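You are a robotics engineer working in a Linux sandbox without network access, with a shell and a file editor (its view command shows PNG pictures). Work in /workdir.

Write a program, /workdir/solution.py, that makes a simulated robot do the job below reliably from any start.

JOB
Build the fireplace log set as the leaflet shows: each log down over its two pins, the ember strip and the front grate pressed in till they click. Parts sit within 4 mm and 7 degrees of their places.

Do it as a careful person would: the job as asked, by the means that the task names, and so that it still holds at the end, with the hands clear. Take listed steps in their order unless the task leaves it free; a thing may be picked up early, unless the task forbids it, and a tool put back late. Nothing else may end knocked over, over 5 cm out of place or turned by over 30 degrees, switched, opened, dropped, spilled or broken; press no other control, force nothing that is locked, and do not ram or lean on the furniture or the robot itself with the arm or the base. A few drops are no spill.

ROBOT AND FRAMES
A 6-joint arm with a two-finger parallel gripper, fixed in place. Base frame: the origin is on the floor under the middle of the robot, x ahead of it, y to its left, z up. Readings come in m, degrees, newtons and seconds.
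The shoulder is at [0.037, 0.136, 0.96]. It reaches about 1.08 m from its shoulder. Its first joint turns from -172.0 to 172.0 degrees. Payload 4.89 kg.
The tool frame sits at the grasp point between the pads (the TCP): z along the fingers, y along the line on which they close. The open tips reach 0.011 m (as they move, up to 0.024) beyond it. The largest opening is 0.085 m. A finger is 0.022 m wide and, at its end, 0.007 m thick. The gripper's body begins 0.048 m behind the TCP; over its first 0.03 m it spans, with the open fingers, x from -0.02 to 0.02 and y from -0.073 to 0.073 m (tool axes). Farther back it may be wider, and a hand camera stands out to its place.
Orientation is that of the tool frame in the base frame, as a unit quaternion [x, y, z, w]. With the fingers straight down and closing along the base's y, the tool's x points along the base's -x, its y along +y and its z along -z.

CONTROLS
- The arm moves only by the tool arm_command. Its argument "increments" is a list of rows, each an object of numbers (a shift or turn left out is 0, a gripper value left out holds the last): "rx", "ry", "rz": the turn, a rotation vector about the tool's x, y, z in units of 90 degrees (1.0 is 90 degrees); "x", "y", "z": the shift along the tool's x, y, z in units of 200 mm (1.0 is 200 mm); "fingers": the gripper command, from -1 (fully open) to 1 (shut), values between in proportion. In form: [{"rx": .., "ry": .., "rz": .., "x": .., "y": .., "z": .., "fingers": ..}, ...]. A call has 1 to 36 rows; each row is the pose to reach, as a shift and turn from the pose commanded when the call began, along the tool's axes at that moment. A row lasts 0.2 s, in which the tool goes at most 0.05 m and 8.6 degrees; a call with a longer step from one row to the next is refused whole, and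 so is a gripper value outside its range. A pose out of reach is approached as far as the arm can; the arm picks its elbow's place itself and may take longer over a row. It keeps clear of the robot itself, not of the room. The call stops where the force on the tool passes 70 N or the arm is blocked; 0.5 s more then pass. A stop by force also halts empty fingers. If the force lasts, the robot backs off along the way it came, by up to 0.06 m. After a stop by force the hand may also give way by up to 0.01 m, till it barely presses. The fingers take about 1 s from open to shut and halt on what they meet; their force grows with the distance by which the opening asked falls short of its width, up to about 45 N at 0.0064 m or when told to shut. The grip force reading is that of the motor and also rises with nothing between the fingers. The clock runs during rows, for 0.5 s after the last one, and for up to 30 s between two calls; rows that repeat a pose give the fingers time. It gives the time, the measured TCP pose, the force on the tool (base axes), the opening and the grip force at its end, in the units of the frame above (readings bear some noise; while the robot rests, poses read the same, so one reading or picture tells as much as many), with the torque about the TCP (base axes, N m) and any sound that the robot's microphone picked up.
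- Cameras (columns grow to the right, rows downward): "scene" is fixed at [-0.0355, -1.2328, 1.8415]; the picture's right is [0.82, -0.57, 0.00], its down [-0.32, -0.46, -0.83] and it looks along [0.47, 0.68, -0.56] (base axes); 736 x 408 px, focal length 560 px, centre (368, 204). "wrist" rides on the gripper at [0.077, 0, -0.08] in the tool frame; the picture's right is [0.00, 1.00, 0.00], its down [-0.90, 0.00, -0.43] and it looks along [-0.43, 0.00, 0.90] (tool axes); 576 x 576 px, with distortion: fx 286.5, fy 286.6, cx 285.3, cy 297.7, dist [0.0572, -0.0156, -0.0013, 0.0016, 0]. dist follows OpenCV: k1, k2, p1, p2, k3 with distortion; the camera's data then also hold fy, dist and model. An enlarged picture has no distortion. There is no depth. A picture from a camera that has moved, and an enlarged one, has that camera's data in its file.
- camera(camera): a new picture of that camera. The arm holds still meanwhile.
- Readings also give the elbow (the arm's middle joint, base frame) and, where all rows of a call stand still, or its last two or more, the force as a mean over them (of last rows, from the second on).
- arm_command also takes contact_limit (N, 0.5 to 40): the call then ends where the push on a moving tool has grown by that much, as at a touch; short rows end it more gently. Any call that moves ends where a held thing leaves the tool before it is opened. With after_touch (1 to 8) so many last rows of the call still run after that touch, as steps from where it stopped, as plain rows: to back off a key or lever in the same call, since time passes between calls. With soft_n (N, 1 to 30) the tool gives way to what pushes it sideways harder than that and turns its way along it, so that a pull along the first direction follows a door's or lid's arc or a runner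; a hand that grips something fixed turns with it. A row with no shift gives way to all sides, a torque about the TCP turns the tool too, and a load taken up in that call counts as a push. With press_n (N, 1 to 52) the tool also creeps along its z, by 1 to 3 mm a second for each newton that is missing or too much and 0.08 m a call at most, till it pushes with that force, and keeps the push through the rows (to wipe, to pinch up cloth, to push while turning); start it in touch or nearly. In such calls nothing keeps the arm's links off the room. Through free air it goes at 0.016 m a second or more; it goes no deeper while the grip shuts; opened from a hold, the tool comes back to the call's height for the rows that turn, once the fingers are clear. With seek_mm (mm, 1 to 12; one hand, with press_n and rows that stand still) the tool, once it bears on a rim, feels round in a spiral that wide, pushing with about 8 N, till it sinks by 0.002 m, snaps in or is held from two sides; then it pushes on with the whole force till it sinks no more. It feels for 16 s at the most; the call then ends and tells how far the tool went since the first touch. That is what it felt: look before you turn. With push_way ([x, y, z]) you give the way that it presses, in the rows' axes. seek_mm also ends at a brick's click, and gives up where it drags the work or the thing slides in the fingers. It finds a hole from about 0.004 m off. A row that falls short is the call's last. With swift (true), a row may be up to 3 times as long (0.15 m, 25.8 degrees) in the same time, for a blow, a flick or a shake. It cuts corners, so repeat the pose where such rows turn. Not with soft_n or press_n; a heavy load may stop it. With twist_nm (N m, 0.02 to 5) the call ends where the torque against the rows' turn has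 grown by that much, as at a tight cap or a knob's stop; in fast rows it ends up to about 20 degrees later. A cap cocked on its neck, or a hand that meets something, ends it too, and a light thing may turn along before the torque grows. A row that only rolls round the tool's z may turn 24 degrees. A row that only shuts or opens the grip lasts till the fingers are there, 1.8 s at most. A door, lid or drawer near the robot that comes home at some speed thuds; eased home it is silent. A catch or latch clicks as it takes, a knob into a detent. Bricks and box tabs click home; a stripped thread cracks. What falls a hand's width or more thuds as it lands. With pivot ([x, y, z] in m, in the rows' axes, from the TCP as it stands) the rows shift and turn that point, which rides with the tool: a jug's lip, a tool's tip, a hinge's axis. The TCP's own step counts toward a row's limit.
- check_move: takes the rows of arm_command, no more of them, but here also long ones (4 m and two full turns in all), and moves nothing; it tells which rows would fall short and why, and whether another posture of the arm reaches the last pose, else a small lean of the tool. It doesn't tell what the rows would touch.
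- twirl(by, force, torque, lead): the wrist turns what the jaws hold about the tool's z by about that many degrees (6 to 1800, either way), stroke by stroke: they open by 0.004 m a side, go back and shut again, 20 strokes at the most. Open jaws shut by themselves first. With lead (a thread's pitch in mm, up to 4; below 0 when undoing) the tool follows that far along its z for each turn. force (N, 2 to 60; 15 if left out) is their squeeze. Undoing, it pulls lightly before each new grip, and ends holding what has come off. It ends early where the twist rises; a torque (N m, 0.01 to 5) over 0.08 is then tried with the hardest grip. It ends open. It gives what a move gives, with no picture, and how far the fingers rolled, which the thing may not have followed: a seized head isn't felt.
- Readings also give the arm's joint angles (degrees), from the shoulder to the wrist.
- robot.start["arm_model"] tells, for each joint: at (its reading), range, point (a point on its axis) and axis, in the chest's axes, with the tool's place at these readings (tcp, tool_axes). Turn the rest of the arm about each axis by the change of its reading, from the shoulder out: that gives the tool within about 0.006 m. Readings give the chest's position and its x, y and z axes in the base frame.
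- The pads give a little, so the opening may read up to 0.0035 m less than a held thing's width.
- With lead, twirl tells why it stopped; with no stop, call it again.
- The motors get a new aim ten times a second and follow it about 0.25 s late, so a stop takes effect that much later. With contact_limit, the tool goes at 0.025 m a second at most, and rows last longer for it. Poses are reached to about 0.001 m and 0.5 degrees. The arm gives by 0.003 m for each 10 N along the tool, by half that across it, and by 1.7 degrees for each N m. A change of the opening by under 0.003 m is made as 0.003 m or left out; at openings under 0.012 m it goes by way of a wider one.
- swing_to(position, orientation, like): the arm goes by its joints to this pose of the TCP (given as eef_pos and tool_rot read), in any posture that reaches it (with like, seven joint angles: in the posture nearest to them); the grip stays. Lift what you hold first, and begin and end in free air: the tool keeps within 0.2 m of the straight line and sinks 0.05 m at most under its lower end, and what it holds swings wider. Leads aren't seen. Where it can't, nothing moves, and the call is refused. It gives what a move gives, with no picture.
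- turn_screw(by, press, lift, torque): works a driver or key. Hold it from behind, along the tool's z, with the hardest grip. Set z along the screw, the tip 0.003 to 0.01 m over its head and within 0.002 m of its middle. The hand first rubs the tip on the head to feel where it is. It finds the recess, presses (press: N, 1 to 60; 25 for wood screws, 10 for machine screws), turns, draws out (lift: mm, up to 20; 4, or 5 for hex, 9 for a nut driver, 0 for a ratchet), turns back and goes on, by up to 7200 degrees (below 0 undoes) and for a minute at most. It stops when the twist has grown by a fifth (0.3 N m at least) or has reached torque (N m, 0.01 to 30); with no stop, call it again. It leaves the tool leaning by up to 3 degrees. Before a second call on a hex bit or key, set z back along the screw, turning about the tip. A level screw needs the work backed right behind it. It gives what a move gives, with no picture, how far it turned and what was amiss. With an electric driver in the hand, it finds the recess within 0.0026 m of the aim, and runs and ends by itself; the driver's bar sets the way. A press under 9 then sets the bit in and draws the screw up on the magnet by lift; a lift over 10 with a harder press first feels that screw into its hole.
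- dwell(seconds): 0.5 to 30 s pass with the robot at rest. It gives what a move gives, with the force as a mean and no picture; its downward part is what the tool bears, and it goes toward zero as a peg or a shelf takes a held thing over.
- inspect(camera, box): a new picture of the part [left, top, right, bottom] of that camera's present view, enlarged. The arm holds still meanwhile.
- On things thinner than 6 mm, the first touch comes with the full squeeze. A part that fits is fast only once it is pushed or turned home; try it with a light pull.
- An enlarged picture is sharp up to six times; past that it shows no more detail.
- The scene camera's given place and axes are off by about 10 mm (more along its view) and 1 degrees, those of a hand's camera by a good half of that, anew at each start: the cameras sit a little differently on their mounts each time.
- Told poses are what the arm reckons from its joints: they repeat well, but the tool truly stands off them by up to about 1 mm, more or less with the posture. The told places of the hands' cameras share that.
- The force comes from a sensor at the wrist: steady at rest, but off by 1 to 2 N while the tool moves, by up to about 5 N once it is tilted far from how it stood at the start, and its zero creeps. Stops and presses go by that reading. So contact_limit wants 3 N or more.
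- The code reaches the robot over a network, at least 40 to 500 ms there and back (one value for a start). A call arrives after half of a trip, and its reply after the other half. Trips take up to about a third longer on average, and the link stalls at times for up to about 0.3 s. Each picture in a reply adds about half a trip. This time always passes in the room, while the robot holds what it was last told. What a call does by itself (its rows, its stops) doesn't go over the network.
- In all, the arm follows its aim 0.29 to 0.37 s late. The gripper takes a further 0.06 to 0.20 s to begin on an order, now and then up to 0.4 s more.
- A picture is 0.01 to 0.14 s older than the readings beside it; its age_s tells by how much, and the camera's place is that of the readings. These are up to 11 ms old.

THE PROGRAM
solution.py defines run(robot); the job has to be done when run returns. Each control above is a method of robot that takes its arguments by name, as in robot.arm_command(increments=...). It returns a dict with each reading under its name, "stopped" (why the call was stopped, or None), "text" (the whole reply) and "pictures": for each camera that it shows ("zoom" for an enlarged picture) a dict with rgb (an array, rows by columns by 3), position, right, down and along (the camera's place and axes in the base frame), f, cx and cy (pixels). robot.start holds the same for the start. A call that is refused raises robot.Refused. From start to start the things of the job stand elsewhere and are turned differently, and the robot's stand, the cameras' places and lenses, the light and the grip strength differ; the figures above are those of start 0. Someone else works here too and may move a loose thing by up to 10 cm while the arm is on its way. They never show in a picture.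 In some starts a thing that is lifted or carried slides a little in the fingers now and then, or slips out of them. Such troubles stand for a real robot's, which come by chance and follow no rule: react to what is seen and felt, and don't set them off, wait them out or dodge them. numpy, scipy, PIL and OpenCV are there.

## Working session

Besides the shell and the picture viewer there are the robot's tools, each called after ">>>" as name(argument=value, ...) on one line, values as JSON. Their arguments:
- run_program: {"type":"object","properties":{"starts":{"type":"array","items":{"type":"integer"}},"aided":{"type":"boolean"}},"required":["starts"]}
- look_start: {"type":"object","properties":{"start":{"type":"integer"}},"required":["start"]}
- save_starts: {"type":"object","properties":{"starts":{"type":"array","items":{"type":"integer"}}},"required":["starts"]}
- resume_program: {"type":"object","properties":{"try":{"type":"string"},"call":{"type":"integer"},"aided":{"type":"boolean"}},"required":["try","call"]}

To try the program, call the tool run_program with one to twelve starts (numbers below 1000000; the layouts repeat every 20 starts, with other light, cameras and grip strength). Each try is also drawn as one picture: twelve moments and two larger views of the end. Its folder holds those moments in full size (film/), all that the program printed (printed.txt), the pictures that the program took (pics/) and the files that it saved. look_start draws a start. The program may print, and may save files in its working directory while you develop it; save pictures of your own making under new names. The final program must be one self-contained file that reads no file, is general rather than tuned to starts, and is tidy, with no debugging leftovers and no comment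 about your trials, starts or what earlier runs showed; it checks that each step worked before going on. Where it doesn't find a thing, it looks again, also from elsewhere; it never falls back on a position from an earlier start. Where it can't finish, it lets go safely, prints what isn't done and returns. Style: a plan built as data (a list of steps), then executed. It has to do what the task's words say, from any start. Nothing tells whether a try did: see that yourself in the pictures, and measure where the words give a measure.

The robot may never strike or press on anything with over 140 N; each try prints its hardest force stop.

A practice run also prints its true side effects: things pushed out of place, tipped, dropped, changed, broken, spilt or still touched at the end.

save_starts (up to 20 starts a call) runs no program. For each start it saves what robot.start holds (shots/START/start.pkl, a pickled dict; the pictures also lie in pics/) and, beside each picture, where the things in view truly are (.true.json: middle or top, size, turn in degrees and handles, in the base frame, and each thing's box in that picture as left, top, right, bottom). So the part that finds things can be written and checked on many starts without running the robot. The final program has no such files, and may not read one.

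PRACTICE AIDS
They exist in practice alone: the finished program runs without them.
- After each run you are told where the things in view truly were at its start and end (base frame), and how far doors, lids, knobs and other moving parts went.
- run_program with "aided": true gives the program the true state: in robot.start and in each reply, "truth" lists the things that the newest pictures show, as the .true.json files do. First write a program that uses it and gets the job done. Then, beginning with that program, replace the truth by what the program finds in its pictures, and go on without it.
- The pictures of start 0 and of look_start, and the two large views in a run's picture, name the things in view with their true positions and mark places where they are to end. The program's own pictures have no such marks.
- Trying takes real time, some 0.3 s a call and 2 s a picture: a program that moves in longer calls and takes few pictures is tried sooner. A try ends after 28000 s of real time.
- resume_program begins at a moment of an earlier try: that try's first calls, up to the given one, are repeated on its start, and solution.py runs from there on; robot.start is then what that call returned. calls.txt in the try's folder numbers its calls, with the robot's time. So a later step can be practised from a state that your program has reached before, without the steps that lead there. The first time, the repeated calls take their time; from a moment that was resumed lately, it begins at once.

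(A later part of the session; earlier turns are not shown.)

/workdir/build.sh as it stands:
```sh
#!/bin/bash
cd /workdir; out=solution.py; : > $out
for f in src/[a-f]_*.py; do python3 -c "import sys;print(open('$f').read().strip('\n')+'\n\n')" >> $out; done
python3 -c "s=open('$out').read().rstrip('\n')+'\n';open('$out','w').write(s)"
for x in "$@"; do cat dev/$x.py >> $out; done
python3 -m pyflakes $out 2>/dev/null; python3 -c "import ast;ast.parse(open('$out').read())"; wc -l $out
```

```bash
cd /workdir && cat src/f_job.py; cat dev/overlay.py
```

```text
# ---------------------------------------------------------------- the job

PLAN = [
    Step("ember strip", STRIP, place=(0, 10, -9, 0), entry=9, drop=2, thick=20, tips=10.5, offset=-15,
         presses=((0, 16, 0), (-20, 16, 0), (20, 16, 0)), clicks=True),
    Step("back log", BACK_LOG, place=(10, 48, 0, 0), entry=60, drop=16, thick=48, tips=13, presses=((0, 20, 0),)),
    Step("left front log", FRONT_LOG, place=(-75, -24, 0, 0), entry=60, drop=16, thick=44.5, tips=13, presses=((0, 20, 0),)),
    Step("right front log", FRONT_LOG, place=(75, -24, 0, 0), entry=60, drop=16, thick=44.5, tips=13, presses=((0, 20, 0),)),
    Step("birch log", BIRCH_LOG, place=(-82.5, 12, 40, 52.63), entry=20, drop=8, thick=32.5, tips=5, presses=((0, 14, 0),)),
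    Step("charred log", CHARRED_LOG, place=(57.5, 12, 40, 64.08), entry=20, drop=8, thick=31, tips=5, presses=((0, 13.5, 0),)),
    Step("front grate", GRATE, place=(0, -63, -9, 0), entry=9, drop=2, thick=6, tips=20, offset=-POST_PITCH, aside=45,
         presses=((-POST_PITCH / 2, 32.75, 90), (POST_PITCH / 2, 32.75, 90)), clicks=True),
]

TABLE_HEIGHT = 0.77
PARK = shift(0.55, 0, 1.1) @ DOWN
# Where the hand stands to look for the bed (base frame), and the yaws and slants from which it is then measured.
OVERVIEWS = [(0.72, -0.1), (0.66, 0.25), (0.62, -0.45), (0.5, -0.1)]
BED_VIEWS = [(0, 8, 0), (0, 38, 0), (85, 8, -15), (135, 8, -10), (-85, 8, 15), (-85, 35, 10)]
# The places over the board from which loose parts are looked for, at first and then again.
SURVEYS = [((-0.2, -0.06), (0.2, -0.06)), ((-0.36, -0.14), (0, -0.14), (0.36, -0.14))]
# The shifts (mm) and turns with which a part is offered again when it doesn't go in.
OFFERS = [(0, 0, 0), (0, 0, 0), (0, 1.5, 0), (0, -1.5, 0), (1.5, 0, 0), (-1.5, 0, 0), (0, 0, 1), (0, 0, -1)]
TRIES = 14


def misplacement(pose, seat):
    """The shift (mm) and the turn (degrees) of a part from its seat, either way round."""
    error = inverse(seat) @ pose
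    error = error @ FLIPS[int(error[0, 0] < 0)]
    return error[:3, 3] / MM, np.linalg.norm(rotation_vector(error))


class Job:
    """What is known about the bed and the parts, and the actions that the steps are made of."""

    def __init__(self, robot):
        self.arm = Arm(robot)
        self.bed = self.board = None
        self.done, self.loose = [], []
        self.step = self.hold = self.imprint = self.origin = None
        self.offered = False

    @property
    def parts(self):
        return [(step.shape, step.seat(self.bed)) for step in self.done]

    @property
    def built(self):
        return [(BED, self.bed), *self.parts]

    @property
    def room(self):
        return Room(self.board, self.built + self.loose)

    @property
    def held(self):
        return self.arm.pose @ inverse(self.hold)

    @property
    def clicked(self):
        return self.arm.snaps > sum(step.clicks for step in self.done)

    # ---- getting about and looking

    def travel(self, goal):
        """Rises till the hand and what it holds are above everything, crosses over, and sinks to the goal."""
        start, points = self.arm.aim, hand_corners(self.arm.opening)
        if self.arm.holding:
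            points = np.r_[points, apply(inverse(self.hold), self.step.shape.corners)]
        hang = max(-(points @ between(start, goal, share)[2, :3]).min() for share in np.linspace(0, 1, 9))
        height = (TABLE_HEIGHT if self.board is None else self.board[2, 3]) + CLEAR_HEIGHT + hang
        for pose in (shift(z=max(height - start[2, 3], 0)) @ start, shift(z=max(height - goal[2, 3], 0)) @ goal):
            if np.abs(pose - self.arm.aim).max() > 1e-6:
                self.arm.move(pose)
        if height > goal[2, 3]:
            self.arm.move(goal, pace=0.025)

    def picture(self, points):
        picture = self.arm.picture(points)
        picture.balance(apply(self.board, BOARD_POINTS))
        return picture

    def view(self, eye, points, yaw=None):
        """A picture of these points from about that place."""
        target = (points.min(axis=0) + points.max(axis=0)) / 2
        yaw = np.degrees(np.arctan2(target[1], target[0])) / 2 if yaw is None else yaw
        self.travel(viewpoint(eye, target, yaw, Room(self.board, [])))
        return self.picture(points)

    def close_views(self, shape, pose, slants=(-28, 0, 28)):
        frame = level(pose) @ FLIPS[int(pose[0, 0] - pose[1, 0] < 0)]
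        away = 0.2 + 0.4 * shape.length
        return [self.view(apply(frame @ turn(x=slant), (0, 0, away)), apply(pose, shape.corners)) for slant in slants]

    def find_bed(self):
        """Looks for the bed from above and measures it from several sides; the first time, the camera's mount too."""
        first, mount_error = self.bed is None, self.arm.mount.error
        for x, y in OVERVIEWS:
            self.travel(shift(x, y, TABLE_HEIGHT + 0.38) @ DOWN)
            spot = shift(x + 0.08, y, TABLE_HEIGHT) @ turn(z=-90)
            picture = self.arm.picture(apply(spot, CELLS.reshape(-1, 3)))
            picture.balance(apply(spot, BOARD_POINTS))
            guess = find_bed(picture, spot, self.done)
            if guess is None:
                continue
            if first:
                self.board = guess @ shift(z=-BED_HEIGHT)
            pictures = [self.view(guess[:3, 3] + apply(turn(z=yaw) @ turn(y=-out) @ turn(x=side), (0, 0, 0.32)),
                                  apply(guess, BED.corners), yaw) for yaw, out, side in BED_VIEWS]
            bed, support = fit(BED, guess, pictures, [(step.shape, step.seat(guess)) for step in self.done],
                               (30, 30, 30, 0.2, 0.2, 5), (24, 18, 14, 10, 7, 4, 2.5, 1.5, 1.2)[0 if first else 4:], first)
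            self.trace('found', BED, bed, support, [picture] + pictures)
            if support > (0.5 if first else 0.35):
                self.bed = bed
                if first:
                    self.board = level(bed) @ shift(z=-BED_HEIGHT)
                return
            self.arm.mount.error = mount_error
        raise Setback("the bed isn't in sight")

    def check_bed(self, pictures, others):
        """Whether the bed is still about where it was; a small shift that shows clearly is taken over."""
        pose, support = fit(BED, self.bed, pictures, self.parts + others, (10, 10, 0.05, 0.01, 0.01, 2), (6, 4, 2.5, 1.5))
        self.trace('bed', BED, pose, support, [])
        moved = np.linalg.norm(apply(pose, BED.corners) - apply(self.bed, BED.corners), axis=1).max()
        if support > 0.5 and 2 * MM < moved < 7 * MM:
            self.bed = pose
        return support > 0.25 and moved < 7 * MM

    def survey(self, stations):
        """Finds the parts that are still loose."""
        area = np.array(list(itertools.product((-0.27, 0.27), (-0.2, 0.17), [0])))
        pictures = [self.view(apply(self.board, (x, y, 0.42)), apply(self.board @ shift(x), area), 0) for x, y in stations]
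        if not self.check_bed(pictures, []):
            self.find_bed()
        self.loose = find_parts([step.shape for step in PLAN if step not in self.done], pictures, self.built, self.board)
        return pictures

    def examine(self, shape, guess, earlier):
        """The pose of a part from close by, or None if it isn't there; its neighbours are measured again too."""
        pictures = self.close_views(shape, guess)
        self.loose = without(self.loose, guess)
        others = self.built + self.loose
        score, pose = lying_pose(shape, guess, pictures, others, self.board[2, 3])
        if score < 1.5:
            free_score, free_pose = lying_pose(shape, pose, pictures, others)
            score, pose = (free_score, free_pose) if free_score > score + 0.08 else (score, pose)
        self.trace('examine', shape, pose, score, pictures)
        if score < 1.05:
            return None
        for index, (kind, place) in enumerate(self.loose):
            if cdist(spine(shape, pose), spine(kind, place)).min() < 0.09:
                around_it = self.built + without(self.loose, place) + [(shape, pose)]
                self.loose[index] = kind, lying_pose(kind, place, pictures + earlier, around_it, self.board[2, 3])[1]
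        return pose

    def locate(self):
        """The pose of the step's part, wherever it lies."""
        self.arm.grip(FULL_OPENING)
        shape = self.step.shape
        for stations in SURVEYS:
            pictures = self.survey(stations)
            seat = self.step.seat(self.bed)
            for guess in sorted((pose for kind, pose in self.loose if kind is shape), key=lambda pose: distance(pose, seat)):
                pose = self.examine(shape, guess, pictures)
                if pose is not None:
                    return pose
        raise Setback("it isn't in sight")

    def look_at_held(self):
        """Measures how the part sits in the fingers, as it may have slid or turned there."""
        picture = self.picture(np.r_[apply(self.held, self.step.shape.corners), apply(self.bed, BED.corners)])
        score, in_tool = self.imprint.find(picture)
        self.trace('held', self.step.shape, self.arm.pose @ in_tool, score, [picture])
        if score < 0.4:
            raise Setback("it has shifted in the fingers")
        self.hold = inverse(in_tool)
        return picture

    def placement(self):
        """How the step's part sits at its seat: its shift and turn from there, or None if it doesn't show there."""
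        shape, seat = self.step.shape, self.step.seat(self.bed)
        self.arm.grip(FULL_OPENING)
        pictures = self.close_views(shape, seat, (-25, 25))
        if not self.check_bed(pictures, [(shape, seat)]):
            self.find_bed()
        seat = self.step.seat(self.bed)
        score, pose = seated_pose(shape, seat, pictures, self.parts)
        self.trace('seated', shape, pose, score, pictures)
        return misplacement(pose, seat) if score > 0.35 else None

    # ---- acting

    def feel(self, goal, touch=6):
        """Goes to the goal, slowly at the end, and stops at a touch; gives the way that was left."""
        way = distance(self.arm.aim, goal)
        if way < 0.012 or self.arm.move(between(goal, self.arm.aim, 0.008 / way), pace=4 * MM, contact_limit=touch):
            self.arm.move(goal, pace=1.5 * MM, contact_limit=touch)
        return distance(self.arm.pose, goal)

    def withdraw(self, opening):
        self.arm.grip(opening)
        self.arm.move(self.arm.pose @ shift(z=-0.045), pace=0.008)

    def shove(self, pose):
        """Pushes a part that lies too tight to be gripped out into the open."""
        way = shoving(self.step, pose, self.room)
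        if way is None:
            raise Setback("there is no way to grip it")
        first, last = way
        self.trace('shove', self.step.shape, shift(*(last - first)[:3, 3]) @ pose, 0, [])
        self.arm.grip(0)
        self.travel(first @ shift(z=-0.05))
        if self.feel(first) < 4 * MM:
            self.arm.move(last, pace=5 * MM, contact_limit=8)
            self.arm.move(between(self.arm.aim, first, 4 * MM / max(distance(self.arm.aim, first), 4 * MM)))

    def pick(self, pose):
        """Grips the part and lifts it; False if it had to be pushed free first."""
        shape, arm, others = self.step.shape, self.arm, self.built + self.loose
        choice = picking(self.step, pose, self.bed, self.room, Room(self.board, self.built))
        if choice is None:
            self.shove(pose)
            self.travel(arm.aim)
            return False
        pose, hold, width, opening = choice
        tool = pose @ hold
        self.travel(tool @ shift(z=-np.clip((self.board[2, 3] + 0.085 - tool[2, 3]) / -tool[2, 2], 0.04, 0.07)))
        picture = self.picture(apply(pose, shape.corners))
        seen, support = fit(shape, pose, [picture], others, (1, 2, 0.1, 0.05, 0.05, 0.5), (6, 4, 2.5))
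        self.trace('last', shape, seen, overlap(shape, seen, [picture], others) + support, [picture])
        if overlap(shape, seen, [picture], others) + support < 0.8 or distance(seen, pose) > 3 * MM:
            raise Setback("it was moved")
        arm.grip(opening)
        self.require(self.feel(tool) < 4 * MM, opening, "the fingers met something")
        arm.grip(0)
        self.require(abs(arm.opening - width) < 5 * MM, opening, "the fingers didn't close on it")
        arm.holding, self.hold, self.origin = arm.opening, inverse(pose) @ arm.pose, pose
        picture = self.picture(apply(pose, shape.corners))
        self.imprint = Imprint(shape, pose, picture)
        self.trace('grasp', shape, pose, 0, [picture])
        self.require(arm.move(shift(z=0.03) @ arm.aim, pace=5 * MM, contact_limit=25), opening, "it is caught on something")
        self.look_at_held()
        return True

    def require(self, condition, opening, trouble):
        if not condition:
            self.withdraw(opening)
            raise Setback(trouble)

    def set_down(self):
        """Sets the held part down on the board where it can be gripped better, or else where it came from."""
        spot = laying(self.step, self.held, self.hold, self.arm.holding, self.room)
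        spot = self.origin if spot is None else spot
        self.trace('lay', self.step.shape, spot, 0, [])
        self.travel(shift(z=0.03) @ spot @ self.hold)
        self.offered = False
        self.feel(shift(z=-0.012) @ spot @ self.hold, touch=4)
        self.withdraw(self.arm.holding + RELEASE)

    def lower(self, goal):
        """Lowers the held part toward the goal for as long as it sinks; gives the height that is left."""
        left = self.arm.pose[2, 3] - goal[2, 3]
        while not self.arm.move(shift(z=-left) @ self.arm.aim, pace=1.5 * MM, contact_limit=12, soft_n=2):
            left, before = self.arm.pose[2, 3] - goal[2, 3], left
            self.trace_stop(left)
            if before - left < 0.8 * MM or left < 2.5 * MM or self.clicked:
                break
        return self.arm.pose[2, 3] - goal[2, 3]

    def hover(self, rise, offer):
        """Holds the part that far over its entry, shifted and turned by the offer.

        Gives the hand's pose for letting go and the part's drop from there, or None if the hand won't fit in.
        """
        way = seating(self.step, self.bed, self.hold, self.arm.holding, Room(self.board, self.built))
        if way is None:
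            return None
        _, seat, drop = way
        x, y, yaw = offer
        goal = (shift(*self.bed[:3, :3] @ (x * MM, y * MM, (self.step.entry + rise) * MM))
                @ seat @ turn(z=yaw) @ self.hold)
        (self.travel if distance(self.arm.aim, goal) > 0.07 else self.arm.move)(goal)
        return shift(z=drop) @ seat @ self.hold, drop

    def insert(self):
        """Puts the held part on its pins or into its slot and lets go; False if it needs another grip."""
        step = self.step
        for offer in OFFERS:
            if seating(step, self.bed, self.hold, self.arm.holding, Room(self.board, self.built)) is None:
                return False
            self.offered = True
            self.hover(20, (0, -step.aside, 0))
            picture = self.look_at_held()
            if not self.check_bed([picture], [(step.shape, self.held)]):
                raise Setback("the bed was moved")
            way = (not step.aside or self.hover(20, offer)) and self.hover(5, offer)
            if not way:
                return False
            goal, drop = way
            start = self.arm.pose
            left = self.lower(shift(z=-1.5 * MM) @ goal) - 1.5 * MM
            self.trace_stop(left)
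            if self.clicked or left < (4 * MM if step.clicks else step.drop * MM - drop):
                self.withdraw(self.arm.holding + RELEASE)
                return True
            self.arm.move(shift(z=start[2, 3] + 0.015 - self.arm.pose[2, 3]) @ self.arm.pose, pace=5 * MM)
        return False

    def press(self, highest, limit):
        """Presses on the part with the shut fingers, harder and harder up to limit, till it clicks or is down.

        A part whose top is met higher than highest above its place isn't lined up, and is left alone.
        """
        arm, seat, room = self.arm, self.step.seat(self.bed), Room(self.board, self.built)
        tools = [pinch(seat @ shift(x * MM, 0, z * MM) @ turn(z=yaw), 0) for x, z, yaw in self.step.presses]
        arm.grip(0)
        for tool in (tool for tool in tools if room.passes(tool, 0, 1 * MM)):
            self.travel(tool @ shift(z=-highest - 0.02))
            idle = arm.force
            self.feel(tool @ shift(z=3 * MM))
            lined_up = -2.5 * MM < arm.pose[2, 3] - tool[2, 3] < highest
            for _ in range(18 * lined_up):
                if self.clicked or (arm.force - idle)[2] > limit or arm.pose[2, 3] < tool[2, 3] - 7 * MM:
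                    break
                arm.push(2 * MM)
                self.trace_stop(tool[2, 3] - arm.pose[2, 3])
            arm.move(arm.pose @ shift(z=-0.06), pace=0.008)
            if self.clicked or not lined_up:
                return

    def sits(self):
        """Whether the part is in its place; it is pressed home first if it has to click or still stands high."""
        if self.step.clicks:
            if not self.clicked:
                self.press(highest=6.5 * MM, limit=58)
            return self.clicked and self.placement() is not None
        placement = self.placement()
        if placement is not None and placement[0][2] > 2:
            self.press(highest=0.02, limit=12)
            placement = self.placement()
        return placement is not None and np.abs(placement[0]).max() < 3 and placement[1] < 5

    def let_go(self):
        """Frees the hand, setting down what it holds, and raises it."""
        for _ in range(3):
            try:
                if self.arm.holding:
                    self.set_down()
                self.travel(self.arm.pose)
                return
            except Setback as setback:
                print(f"letting go: {setback}")

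    def build(self, step):
        """Carries out one step, starting over after each setback; whether its part is in place."""
        self.step, self.offered = step, False
        for _ in range(TRIES):
            try:
                if self.bed is None:
                    self.find_bed()
                if not self.offered and self.pick(self.locate()) and not self.insert():
                    self.set_down()
                if self.offered and self.sits():
                    self.done.append(step)
                    return True
                if self.offered:
                    self.offered = False
                    print(f"{step.name}: it doesn't sit in its place")
            except (Setback, self.arm.robot.Refused) as setback:
                print(f"{step.name}: {setback}")
                self.let_go()
        return False

    def trace(self, *things):
        pass

    def trace_stop(self, *things):
        pass


def run(robot):
    job = Job(robot)
    for step in PLAN:
        if not job.build(step):
            break
    job.let_go()
    job.travel(PARK)
    missing = [step.name for step in PLAN if step not in job.done]
    print("Not done: " + ", ".join(missing) if missing else "The log set is built.")


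# ======== development overlay
import pickle, time
np.set_printoptions(precision=1, suppress=True, linewidth=200)
NAMES = {BED: 'log bed', BACK_LOG: 'back log', FRONT_LOG: 'front log', BIRCH_LOG: 'birch log', CHARRED_LOG: 'charred log', STRIP: 'ember strip', GRATE: 'front grate'}
LOG = []
def dlog(*a):
    LOG.append(' '.join(str(x) for x in a)); open('dev.txt', 'a').write(LOG[-1] + '\n')
_init = Picture.__init__
def _keep(self, data, position, opening, mount):
    _init(self, data, position, opening, mount); self.raw = dict(data, eef=np.array(position), grip=opening, truth=_keep.truth)
_keep.truth = None
Picture.__init__ = _keep
class Spy:
    def __init__(s, r): s.r = r; s.start = r.start; s.Refused = r.Refused; s.n = 0
    def arm_command(s, **k):
        s.n += 1; r = s.r.arm_command(**k)
        extra = [x for x in r['text'].split('\n') if not x.startswith(('clock','eef_pos','tool_rot','contact_force','torque','grip_','joint','elbow','chest','mean force','stops so far')) and 'changed by as much' not in x]
        if extra: dlog('   call', s.n, r['clock'], extra)
        return r
    def inspect(s, **k):
        s.n += 1; r = s.r.inspect(**k); _keep.truth = r.get('truth'); return r
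def describe(job, pose):
    e = inverse(pose if job.bed is None else job.bed) @ pose
    return f"{e[:3, 3] / MM} h{heading(e):.1f} p{pitch(e):.1f} r{roll(e):.1f}"
def trace(job, tag, shape, pose, score, pictures):
    n = job.arm.robot.n; more = ''
    if tag == 'held':
        e = inverse(job.held) @ pose; more = f'slid {e[:3, 3] / MM} {rotation_vector(e)} w{job.arm.opening / MM:.1f}'
    truth = pictures and pictures[-1].raw['truth']
    ts = [t for t in truth or [] if t['name'] == NAMES[shape]]
    if ts:
        t = min(ts, key=lambda t: np.linalg.norm(np.array(t['centre']) - pose[:3, 3]))
        bulk = np.concatenate([s.corners for s in shape.bulk]); c = apply(pose, (bulk.min(0) + bulk.max(0)) / 2)
        more += f" | err {(c - t['centre']) / MM} {wrap(heading(pose) - t['yaw'], 180):.1f} tilt {t['tilt']}"
    dlog(n, f"{job.arm.reply['clock']:.0f}s", tag, NAMES[shape], f'{score:.2f}', describe(job, pose), more)
    if pictures:
        pickle.dump(dict(tag=tag, name=NAMES[shape], pose=pose, expected=job.held if tag == 'held' else None, bed=pose if job.bed is None else job.bed, error=job.arm.mount.error, wood=job.arm.mount.wood,
                         built=[(NAMES[s], p) for s, p in (job.built if job.bed is not None else [])], loose=[(NAMES[s], p) for s, p in job.loose], pictures=[p.raw for p in pictures]), open(f'{n:03d}_{tag}.pkl', 'wb'))
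def trace_stop(job, left):
    a = job.arm
    dlog(a.robot.n, '  left', round(left / MM, 1), 'F', apply(turn(z=-heading(job.bed)), a.force), 'T', apply(turn(z=-heading(job.bed)), a.reply['torque']) * 100, describe(job, job.held) if a.holding else '')
Job.trace, Job.trace_stop = trace, trace_stop
_feel = Job.feel
def feel(job, goal, touch=6):
    left = _feel(job, goal, touch)
    if left > 1.5 * MM: dlog(job.arm.robot.n, '  feel', round(left / MM, 1), 'F', job.arm.force, 'tool', describe(job, job.arm.pose @ DOWN), 'w', round(job.arm.opening / MM, 1))
    return left
Job.feel = feel
_survey = Job.survey
def survey(job, stations):
    pictures = _survey(job, stations)
    dlog(job.arm.robot.n, 'survey', ' ; '.join(f"{NAMES[s][:7]} {(inverse(job.bed) @ p)[0, 3] / MM:.0f},{(inverse(job.bed) @ p)[1, 3] / MM:.0f} r{roll(p):.0f}" for s, p in job.loose))
    pickle.dump(dict(tag='survey', bed=job.bed, error=job.arm.mount.error, wood=job.arm.mount.wood, built=[(NAMES[s], p) for s, p in job.built], loose=[(NAMES[s], p) for s, p in job.loose], pictures=[p.raw for p in pictures]), open(f'{job.arm.robot.n:03d}_survey.pkl', 'wb'))
    return pictures
Job.survey = survey
_print = print
def print(*a): _print(*a); dlog('>>', *a)
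_run = run
def run(robot):
    t0 = time.process_time(); _run(Spy(robot)); dlog('cpu', round(time.process_time() - t0))
```

```bash
cd /workdir && ./build.sh overlay && cat dev/t11.py && cd dev && time python3 t11.py 2>&1 | tail -60
```

```text
1469 solution.py
from lib import *
import json
for s in ([int(a) for a in sys.argv[1:]] or range(20)):
    T={}
    for f in ('wrist','scene'):
        for g in glob.glob(f'../shots/{s}/pics/*{f}*.true.json'):
            J=json.load(open(g)); J=J if isinstance(J,list) else J.get('things',J)
            for t in J:
                if t['name'] in SH: T[(t['name'],tuple(t['centre']))]=t
    T=list(T.values())
    b=[t for t in T if t['name']=='log bed'][0]; bed=shift(*b['centre'][:2],.77)@turn(z=b['yaw']); board=bed@shift(z=-.02)
    for sign in (1,-1):
      loose=[]
      for t in T:
        sh=SH[t['name']]
        if sh is BED: continue
        R=turn(z=t['yaw'])@turn(x=sign*t['tilt']); c=apply(R,(sh.corners.min(0)+sh.corners.max(0))/2)
        loose.append((sh,sh.set_on(shift(*(t['centre']-c))@R,.75)))
      built=[(BED,bed)]; out=[]; t0=time.time()
      for step in PLAN:
        cand=[p for sh,p in loose if sh is step.shape]
        if not cand: out.append('?'); continue
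        pose=cand[0]; loose=without(loose,pose); txt=''
        for k in range(4):
            room=Room(board,built+loose); r=picking(step,pose,bed,room,Room(board,built))
            if r is None: txt+='NONE'; break
            ly,hold,w,op=r; y,l=split(ly@hold); way=seating(step,bed,hold,w,Room(board,built))
            tip=apply(hold,(0,0,tip_reach(w)))/MM
            txt+=f'[{tip[0]:.0f},{y:.0f},{np.linalg.norm(l):.0f}°,{(op-w)/2/MM:.0f}'
            if way: txt+=f'>{split(way[1]@hold)[0]:.0f},{way[2]/MM:.0f}]'; break
            q=laying(step,ly,hold,w,room); e=inverse(board)@q; y,l=split(q@hold)
            txt+=f' lay {e[0,3]/MM:.0f},{e[1,3]/MM:.0f},h{heading(e):.0f} r{roll(q):.0f} y{y:.0f} {np.linalg.norm(l):.0f}°]'
            pose=step.shape.set_on(level(q)@turn(x=roll(q) if abs(roll(q))>80 else 0),.75)
        out.append(txt); built.append((step.shape,step.seat(bed)))
      print(s,sign,round(time.time()-t0,1),' '.join(out))
      if all(t['tilt']<5 for t in T): break
0 1 0.7 [-15,-88,0°,11>-88,0] [0,2,0°,11>-88,2] [0,2,0°,11>-88,4] [0,2,0°,11>-88,4] [16,2,0°,11>-35,0] [0,5,0°,11>-24,0] [-30,2,0°,11>-88,0]
1 1 0.7 [-15,-90,0°,11>-90,0] [0,0,0°,11>-90,2] [0,0,0°,11>-90,4] [0,0,0°,11>-90,4] [0,0,0°,11>-37,0] [0,-20,0°,11>-26,0] [-30,0,0°,11>-90,0]
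2 1 0.7 [-15,-88,0°,11>-88,0] [0,-8,0°,11>-88,2] [0,2,0°,11>-88,4] [0,2,0°,11>-88,4] [0,2,0°,11>-35,0] [0,2,0°,11>-24,0] [-30,2,0°,11>-88,0]
3 1 0.6 [-15,-86,0°,11>-86,0] [0,4,0°,11>-86,2] [0,4,0°,11>-86,4] [0,4,0°,11>-86,4] [0,4,0°,11>-33,0] [0,4,0°,11>-22,0] [-30,4,0°,11>-86,0]
4 1 4.2 [-15,-91,0°,11>-91,0] [0,-1,0°,11>-91,2] [0,-1,0°,11>-91,4] [0,-1,0°,11>-91,4] [0,-1,0°,11>-38,0] [0,-1,0°,11>-27,0] [0,-101,40°,7 lay -220,-140,h180 r98 y-1 40°][-0,-1,50°,7 lay -220,-140,h180 r0 y-1 48°][-30,-91,0°,11>-91,0]
4 -1 1.0 [-15,-91,0°,11>-91,0] [0,-1,0°,11>-91,2] [0,-1,0°,11>-91,4] [0,-1,0°,11>-91,4] [0,-1,0°,11>-38,0] [0,-1,0°,11>-27,0] [-0,79,50°,7 lay 300,-40,h45 r0 y44 48°][-30,-46,0°,11>-91,0]
5 1 1.7 [-15,-89,0°,11>-89,0] [0,1,0°,11>-89,2] [0,1,0°,11>-89,4] [0,1,0°,11>-89,4] [0,1,0°,11>-36,0] [0,1,0°,11>-25,0] [0,-89,40°,7 lay 260,-30,h45 r98 y-134 40°][-0,-134,50°,7 lay 300,-50,h45 r0 y-134 48°][-30,-44,0°,11>-89,0]
5 -1 1.1 [-15,-89,0°,11>-89,0] [0,1,0°,11>-89,2] [0,1,0°,11>-89,4] [0,1,0°,11>-89,4] [0,1,0°,11>-36,0] [0,1,0°,11>-25,0] [-0,91,50°,7 lay 300,-30,h45 r0 y46 48°][-30,-44,0°,11>-89,0]
6 1 0.7 [-15,-92,0°,11>-92,0] [0,-2,0°,11>-92,2] [0,-91,0°,11>-92,4] [0,-2,0°,11>-92,4] [0,-2,0°,11>-39,0] [0,-2,0°,11>-28,0] [-30,-2,0°,11>-92,0]
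7 1 2.6 [-15,-87,0°,11>-87,0] [0,3,0°,11>-87,2] [0,3,0°,11>-87,4] [0,3,0°,11>-87,4] [49,-3,10°,3>-34,0] [0,3,0°,11>-23,0] [0,-70,40°,7 lay 260,-30,h45 r98 y-132 40°][-0,-132,50°,7 lay 280,-40,h45 r0 y-132 48°][-30,-42,0°,11>-87,0]
7 -1 1.8 [-15,-87,0°,11>-87,0] [0,3,0°,11>-87,2] [0,3,0°,11>-87,4] [0,3,0°,11>-87,4] [49,-3,10°,3>-34,0] [0,3,0°,11>-23,0] [-0,110,50°,7 lay 300,-50,h45 r0 y48 48°][-30,-42,0°,11>-87,0]
8 1 0.6 [-15,-89,0°,11>-89,0] [0,1,0°,11>-89,2] [0,1,0°,11>-89,4] [0,1,0°,11>-89,4] [0,1,0°,11>-36,0] [0,1,0°,11>-25,0] [-30,1,0°,11>-89,0]
9 1 0.6 [-15,-91,0°,11>-91,0] [0,2,0°,11>-91,2] [0,-1,0°,11>-91,4] [0,-1,0°,11>-91,4] [0,-1,0°,11>-38,0] [0,-1,0°,11>-27,0] [-30,-1,0°,11>-91,0]
10 1 0.6 [-15,-89,0°,11>-89,0] [0,1,0°,11>-89,2] [0,1,0°,11>-89,4] [0,1,0°,11>-89,4] [0,1,0°,11>-36,0] [0,1,0°,11>-25,0] [-30,1,0°,11>-89,0]
11 1 0.6 [-15,-90,0°,11>-90,0] [0,0,0°,11>-90,2] [0,0,0°,11>-90,4] [0,0,0°,11>-90,4] [0,0,0°,11>-37,0] [0,0,0°,11>-26,0] [-30,0,0°,11>-90,0]
12 1 1.4 [0,-86,22°,11 lay -20,-130,h180 r28 y93 40°][-15,-87,0°,11>-87,0] [0,3,0°,11>-87,2] [0,3,0°,11>-87,4] [0,3,0°,11>-87,4] [0,3,0°,11>-34,0] [0,3,0°,11>-23,0] [-30,3,10°,11>-87,0]
12 -1 1.9 [0,-86,0°,3 lay -20,-120,h0 r-90 y-87 0°][0,-87,22°,8 lay -20,-130,h0 r-28 y-87 40°][-15,-87,0°,11>-87,0] [0,3,0°,11>-87,2] [0,3,0°,11>-87,4] [0,3,0°,11>-87,4] [0,3,0°,11>-34,0] [0,3,0°,11>-23,0] [-30,3,10°,11>-87,0]
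13 1 1.2 [0,-77,22°,11 lay -20,-130,h180 r28 y91 40°][-15,-89,0°,11>-89,0] [0,1,0°,11>-89,2] [0,1,0°,11>-89,4] [0,1,0°,11>-89,4] [0,1,0°,11>-36,0] [0,1,0°,11>-25,0] [-30,1,0°,11>-89,0]
13 -1 1.2 [0,-77,22°,11 lay -20,-130,h0 r-28 y-89 40°][-15,-89,0°,11>-89,0] [0,1,0°,11>-89,2] [0,1,0°,11>-89,4] [0,1,0°,11>-89,4] [0,1,0°,11>-36,0] [0,1,0°,11>-25,0] [-30,1,0°,11>-89,0]
14 1 0.6 [-15,-91,0°,11>-91,0] [0,-9,0°,11>-91,2] [0,-1,0°,11>-91,4] [0,-1,0°,11>-91,4] [0,-1,0°,11>-38,0] [0,-1,0°,11>-27,0] [-30,-1,0°,11>-91,0]
15 1 2.1 [0,-73,22°,11 lay -40,-130,h180 r28 y89 40°][-15,-91,0°,11>-91,0] [0,-1,0°,11>-91,2] [0,-1,0°,11>-91,4] [0,-1,0°,11>-91,4] [0,-1,0°,11>-38,0] [0,-1,0°,11>-27,0] [-0,74,50°,7 lay 360,-20,h90 r0 y-91 48°][-30,-1,0°,11>-91,0]
15 -1 2.5 [0,-73,22°,11 lay -40,-130,h0 r-28 y-91 40°][-15,-91,0°,11>-91,0] [0,-1,0°,11>-91,2] [0,-1,0°,11>-91,4] [0,-1,0°,11>-91,4] [0,-1,0°,11>-38,0] [0,-1,0°,11>-27,0] [0,74,40°,7 lay 260,-30,h-135 r-98 y44 40°][-0,-136,50°,7 lay 280,-40,h-45 r0 y-46 48°][-30,44,0°,11>-91,0]
16 1 0.6 [-15,-90,0°,11>-90,0] [0,5,0°,11>-90,2] [0,0,0°,11>-90,4] [0,0,0°,11>-90,4] [0,0,0°,11>-37,0] [0,-23,0°,11>-26,0] [-30,0,0°,11>-90,0]
17 1 0.7 [-15,-86,0°,11>-86,0] [0,4,0°,11>-86,2] [0,4,0°,11>-86,4] [0,4,0°,11>-86,4] [0,4,0°,11>-33,0] [0,4,0°,11>-22,0] [-30,4,0°,11>-86,0]
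18 1 0.7 [-15,-89,0°,11>-89,0] [0,1,0°,11>-89,2] [0,1,0°,11>-89,4] [0,1,0°,11>-89,4] [0,1,0°,11>-36,0] [0,1,0°,11>-25,0] [-30,1,0°,11>-89,0]
19 1 0.6 [-15,-87,0°,11>-87,0] [0,3,0°,11>-87,2] [0,3,0°,11>-87,4] [0,3,0°,11>-87,4] [0,3,0°,11>-34,0] [0,3,0°,11>-23,0] [-30,3,0°,11>-87,0]
real	0m33.214s
user	0m32.972s
sys	0m0.127s
```

>>> run_program(starts=[60,62,63,64,65,67,72,73,75], aided=true)

```text
start 60: the program ran to its end; ended at 539 s after 306 calls; force stops 0; side effects: none; picture: runs/023_start60/film.png
truly, at the start (base frame, m): log bed middle [0.833, -0.056, 0.79], turned -88.0 degrees; back log middle [0.818, 0.293, 0.77], turned 2.0 degrees; front log middle [0.747, 0.205, 0.77], turned 2.0 degrees; front log middle [0.902, 0.202, 0.77], turned 2.0 degrees; birch log middle [0.872, -0.27, 0.764], turned 2.0 degrees; charred log middle [0.809, -0.321, 0.764], turned -175.0 degrees; ember strip middle [0.711, -0.061, 0.763], turned -88.0 degrees; front grate middle [0.848, -0.411, 0.776], turned 2.0 degrees
truly, at the end (base frame, m): log bed middle [0.833, -0.056, 0.79], turned -88.0 degrees; back log middle [0.882, -0.065, 0.79], turned -88.0 degrees; front log middle [0.806, 0.017, 0.79], turned -86.0 degrees; front log middle [0.812, -0.133, 0.79], turned 92.0 degrees; birch log middle [0.841, 0.026, 0.824], turned -35.0 degrees; charred log middle [0.848, -0.114, 0.824], turned 157.0 degrees; ember strip middle [0.843, -0.056, 0.774], turned -88.0 degrees; front grate middle [0.77, -0.059, 0.787], turned -88.0 degrees
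birch log: it was moved
The log set is built.

start 62: the program ran to its end; ended at 708 s after 373 calls; force stops 0; side effects: none; picture: runs/023_start62/film.png
truly, at the start (base frame, m): log bed middle [0.774, -0.052, 0.79], turned -88.0 degrees; back log middle [0.777, 0.334, 0.77], turned -8.0 degrees; front log middle [0.689, 0.21, 0.77], turned 2.0 degrees; front log middle [0.845, 0.205, 0.77], turned 2.0 degrees; birch log middle [0.812, -0.266, 0.764], turned 2.0 degrees; charred log middle [0.754, -0.338, 0.764], turned 2.0 degrees; ember strip middle [0.652, -0.057, 0.763], turned -88.0 degrees; front grate middle [0.787, -0.407, 0.776], turned 2.0 degrees
truly, at the end (base frame, m): log bed middle [0.775, -0.052, 0.79], turned -88.0 degrees; back log middle [0.824, -0.061, 0.79], turned -88.0 degrees; front log middle [0.748, 0.022, 0.79], turned -87.0 degrees; front log middle [0.753, -0.128, 0.79], turned -88.0 degrees; birch log middle [0.783, 0.031, 0.824], turned -35.0 degrees; charred log middle [0.789, -0.109, 0.824], turned -23.0 degrees; ember strip middle [0.785, -0.052, 0.774], turned -88.0 degrees; front grate middle [0.712, -0.055, 0.787], turned -88.0 degrees; plywood board middle [0.774, -0.052, 0.746], turned -88.0 degrees
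The log set is built.

start 63: the program ran to its end; ended at 539 s after 289 calls; force stops 0; side effects: none; picture: runs/023_start63/film.png
truly, at the start (base frame, m): log bed middle [0.828, -0.022, 0.79], turned -86.0 degrees; back log middle [0.806, 0.327, 0.77], turned 4.0 degrees; front log middle [0.736, 0.238, 0.77], turned 4.0 degrees; front log middle [0.892, 0.237, 0.77], turned 4.0 degrees; birch log middle [0.871, -0.235, 0.764], turned 4.0 degrees; charred log middle [0.816, -0.308, 0.764], turned 4.0 degrees; ember strip middle [0.706, -0.03, 0.763], turned -86.0 degrees; front grate middle [0.85, -0.376, 0.776], turned 4.0 degrees; plywood board middle [0.828, -0.022, 0.746], turned -86.0 degrees
truly, at the end (base frame, m): log bed middle [0.828, -0.022, 0.79], turned -86.0 degrees; back log middle [0.876, -0.03, 0.79], turned -87.0 degrees; front log middle [0.799, 0.051, 0.79], turned -85.0 degrees; front log middle [0.808, -0.099, 0.79], turned -87.0 degrees; birch log middle [0.835, 0.06, 0.824], turned -34.0 degrees; charred log middle [0.844, -0.079, 0.824], turned -22.0 degrees; ember strip middle [0.838, -0.021, 0.774], turned -86.0 degrees; front grate middle [0.765, -0.026, 0.787], turned -86.0 degrees
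The log set is built.

start 64: the program ran to its end; ended at 508 s after 192 calls; force stops 0; side effects: none; picture: runs/023_start64/film.png
truly, at the start (base frame, m): log bed middle [0.814, -0.212, 0.79], turned -91.0 degrees; back log middle [0.818, 0.138, 0.77], turned -1.0 degrees; front log middle [0.742, 0.054, 0.77], turned -1.0 degrees; front log middle [0.897, 0.042, 0.77], turned -1.0 degrees; birch log middle [0.842, -0.427, 0.764], turned -1.0 degrees; charred log middle [0.781, -0.497, 0.764], turned -1.0 degrees; ember strip middle [0.692, -0.211, 0.763], turned -91.0 degrees; front grate middle [0.816, -0.583, 0.756], turned -11.0 degrees
truly, at the end (base frame, m): log bed middle [0.814, -0.212, 0.79], turned -91.0 degrees; back log middle [0.818, 0.138, 0.77], turned -1.0 degrees; front log middle [0.742, 0.054, 0.77], turned -1.0 degrees; front log middle [0.897, 0.042, 0.77], turned -1.0 degrees; birch log middle [0.842, -0.427, 0.764], turned -1.0 degrees; charred log middle [0.781, -0.497, 0.764], turned -1.0 degrees; ember strip middle [0.774, -0.213, 0.783], turned -91.0 degrees; front grate middle [0.816, -0.583, 0.756], turned -11.0 degrees
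ember strip: it slipped out of the fingers
ember strip: it doesn't sit in its place
ember strip: it isn't in sight
ember strip: it isn't in sight
ember strip: it isn't in sight
ember strip: it isn't in sight
ember strip: it isn't in sight
ember strip: it isn't in sight
ember strip: it isn't in sight
ember strip: it isn't in sight
ember strip: it isn't in sight
ember strip: it isn't in sight
ember strip: it isn't in sight
ember strip: it isn't in sight
Not done: ember strip, back log, left front log, right front log, birch log, charred log, front grate

start 65: the program ran to its end; ended at 611 s after 341 calls; force stops 0; side effects: none; picture: runs/023_start65/film.png
truly, at the start (base frame, m): log bed middle [0.83, 0.0, 0.79], turned -89.0 degrees; back log middle [0.826, 0.35, 0.77], turned 1.0 degrees; front log middle [0.752, 0.264, 0.77], turned 1.0 degrees; front log middle [0.907, 0.255, 0.77], turned 1.0 degrees; birch log middle [0.862, -0.215, 0.764], turned 1.0 degrees; charred log middle [0.803, -0.286, 0.764], turned 1.0 degrees; ember strip middle [0.708, -0.002, 0.763], turned -89.0 degrees; front grate middle [0.851, -0.36, 0.756], turned 1.0 degrees
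truly, at the end (base frame, m): log bed middle [0.83, 0.0, 0.79], turned -89.0 degrees; back log middle [0.878, -0.009, 0.79], turned -90.0 degrees; front log middle [0.805, 0.075, 0.79], turned -88.0 degrees; front log middle [0.806, -0.076, 0.79], turned -89.0 degrees; birch log middle [0.841, 0.082, 0.824], turned -36.0 degrees; charred log middle [0.843, -0.057, 0.824], turned -25.0 degrees; ember strip middle [0.84, 0.0, 0.774], turned -89.0 degrees; front grate middle [0.767, -0.001, 0.787], turned -89.0 degrees
The log set is built.

start 67: the program ran to its end; ended at 735 s after 357 calls; force stops 0; side effects: none; picture: runs/023_start67/film.png
truly, at the start (base frame, m): log bed middle [0.733, -0.177, 0.79], turned -87.0 degrees; back log middle [0.717, 0.173, 0.77], turned 3.0 degrees; front log middle [0.646, 0.084, 0.77], turned 3.0 degrees; front log middle [0.801, 0.082, 0.77], turned 3.0 degrees; birch log middle [0.758, -0.362, 0.764], turned -3.0 degrees; charred log middle [0.717, -0.463, 0.764], turned 3.0 degrees; ember strip middle [0.612, -0.183, 0.763], turned -87.0 degrees; front grate middle [0.737, -0.549, 0.756], turned 20.0 degrees; plywood board middle [0.733, -0.177, 0.746], turned -87.0 degrees
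truly, at the end (base frame, m): log bed middle [0.734, -0.177, 0.79], turned -87.0 degrees; back log middle [0.782, -0.185, 0.79], turned -87.0 degrees; front log middle [0.706, -0.104, 0.79], turned 94.0 degrees; front log middle [0.713, -0.252, 0.79], turned -88.0 degrees; birch log middle [0.741, -0.094, 0.824], turned -34.0 degrees; charred log middle [0.747, -0.234, 0.824], turned -23.0 degrees; ember strip middle [0.744, -0.176, 0.774], turned -87.0 degrees; front grate middle [0.671, -0.18, 0.787], turned -87.0 degrees; plywood board middle [0.734, -0.177, 0.746], turned -87.0 degrees
back log: it was moved
The log set is built.

start 72: the program ran to its end; ended at 735 s after 335 calls; force stops 0; side effects: none; picture: runs/023_start72/film.png
truly, at the start (base frame, m): log bed middle [0.831, -0.172, 0.79], turned -87.0 degrees; back log middle [0.814, 0.177, 0.77], turned 3.0 degrees; front log middle [0.743, 0.089, 0.77], turned 3.0 degrees; front log middle [0.899, 0.086, 0.77], turned 3.0 degrees; birch log middle [0.871, -0.386, 0.764], turned 3.0 degrees; charred log middle [0.815, -0.458, 0.764], turned 3.0 degrees; ember strip middle [0.726, -0.168, 0.76], turned -86.0 degrees; front grate middle [0.848, -0.527, 0.776], turned 3.0 degrees
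truly, at the end (base frame, m): log bed middle [0.832, -0.172, 0.79], turned -87.0 degrees; back log middle [0.88, -0.18, 0.79], turned -88.0 degrees; front log middle [0.81, -0.249, 0.79], turned -87.0 degrees; front log middle [0.804, -0.098, 0.79], turned -86.0 degrees; birch log middle [0.839, -0.089, 0.824], turned -35.0 degrees; charred log middle [0.845, -0.229, 0.824], turned -23.0 degrees; ember strip middle [0.842, -0.172, 0.774], turned 93.0 degrees; front grate middle [0.769, -0.175, 0.787], turned -87.0 degrees
left front log: it was moved
The log set is built.

start 73: the program ran to its end; ended at 1095 s after 509 calls; force stops 0; side effects: none; picture: runs/023_start73/film.png
truly, at the start (base frame, m): log bed middle [0.764, -0.103, 0.79], turned -89.0 degrees; back log middle [0.756, 0.247, 0.77], turned 1.0 degrees; front log middle [0.683, 0.16, 0.77], turned 1.0 degrees; front log middle [0.838, 0.154, 0.77], turned 1.0 degrees; birch log middle [0.798, -0.317, 0.764], turned 1.0 degrees; charred log middle [0.74, -0.389, 0.764], turned 1.0 degrees; ember strip middle [0.636, -0.08, 0.76], turned -77.0 degrees; front grate middle [0.772, -0.458, 0.776], turned 1.0 degrees
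truly, at the end (base frame, m): log bed middle [0.765, -0.103, 0.79], turned -89.0 degrees; back log middle [0.814, -0.112, 0.79], turned -89.0 degrees; front log middle [0.739, -0.028, 0.79], turned -88.0 degrees; front log middle [0.742, -0.179, 0.79], turned -89.0 degrees; birch log middle [0.774, -0.021, 0.824], turned -36.0 degrees; charred log middle [0.777, -0.161, 0.824], turned -25.0 degrees; ember strip middle [0.775, -0.103, 0.774], turned 91.0 degrees; front grate middle [0.702, -0.106, 0.791], turned -89.0 degrees; plywood board middle [0.764, -0.103, 0.746], turned -89.0 degrees
front grate: it doesn't sit in its place
front grate: it isn't in sight
front grate: it isn't in sight
front grate: it isn't in sight
front grate: it isn't in sight
front grate: it isn't in sight
front grate: it isn't in sight
front grate: it isn't in sight
front grate: it isn't in sight
front grate: it isn't in sight
front grate: it isn't in sight
front grate: it isn't in sight
front grate: it isn't in sight
front grate: it isn't in sight
Not done: front grate

start 75: the program ran to its end; ended at 930 s after 505 calls; force stops 0; side effects: none; picture: runs/023_start75/film.png
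truly, at the start (base frame, m): log bed middle [0.822, -0.104, 0.79], turned -91.0 degrees; back log middle [0.826, 0.246, 0.77], turned -1.0 degrees; front log middle [0.75, 0.162, 0.77], turned -1.0 degrees; front log middle [0.905, 0.15, 0.77], turned -1.0 degrees; birch log middle [0.85, -0.319, 0.764], turned -1.0 degrees; charred log middle [0.789, -0.388, 0.764], turned -1.0 degrees; ember strip middle [0.684, -0.062, 0.76], turned -73.0 degrees; front grate middle [0.811, -0.471, 0.756], turned 164.0 degrees
truly, at the end (base frame, m): log bed middle [0.822, -0.104, 0.79], turned -91.0 degrees; back log middle [0.87, -0.114, 0.79], turned -90.0 degrees; front log middle [0.799, -0.028, 0.79], turned -91.0 degrees; front log middle [0.796, -0.178, 0.79], turned -91.0 degrees; birch log middle [0.834, -0.022, 0.824], turned -38.0 degrees; charred log middle [0.834, -0.161, 0.824], turned -27.0 degrees; ember strip middle [0.832, -0.104, 0.774], turned 89.0 degrees; front grate middle [0.811, -0.471, 0.756], turned 164.0 degrees
front grate: row 1 steps farther than a row can; nothing moved
front grate: row 1 steps farther than a row can; nothing moved
front grate: row 1 steps farther than a row can; nothing moved
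front grate: row 1 steps farther than a row can; nothing moved
front grate: row 1 steps farther than a row can; nothing moved
front grate: row 1 steps farther than a row can; nothing moved
front grate: row 1 steps farther than a row can; nothing moved
front grate: row 1 steps farther than a row can; nothing moved
front grate: row 1 steps farther than a row can; nothing moved
front grate: row 1 steps farther than a row can; nothing moved
front grate: row 1 steps farther than a row can; nothing moved
front grate: row 1 steps farther than a row can; nothing moved
front grate: row 1 steps farther than a row can; nothing moved
front grate: row 1 steps farther than a row can; nothing moved
Not done: front grate
```

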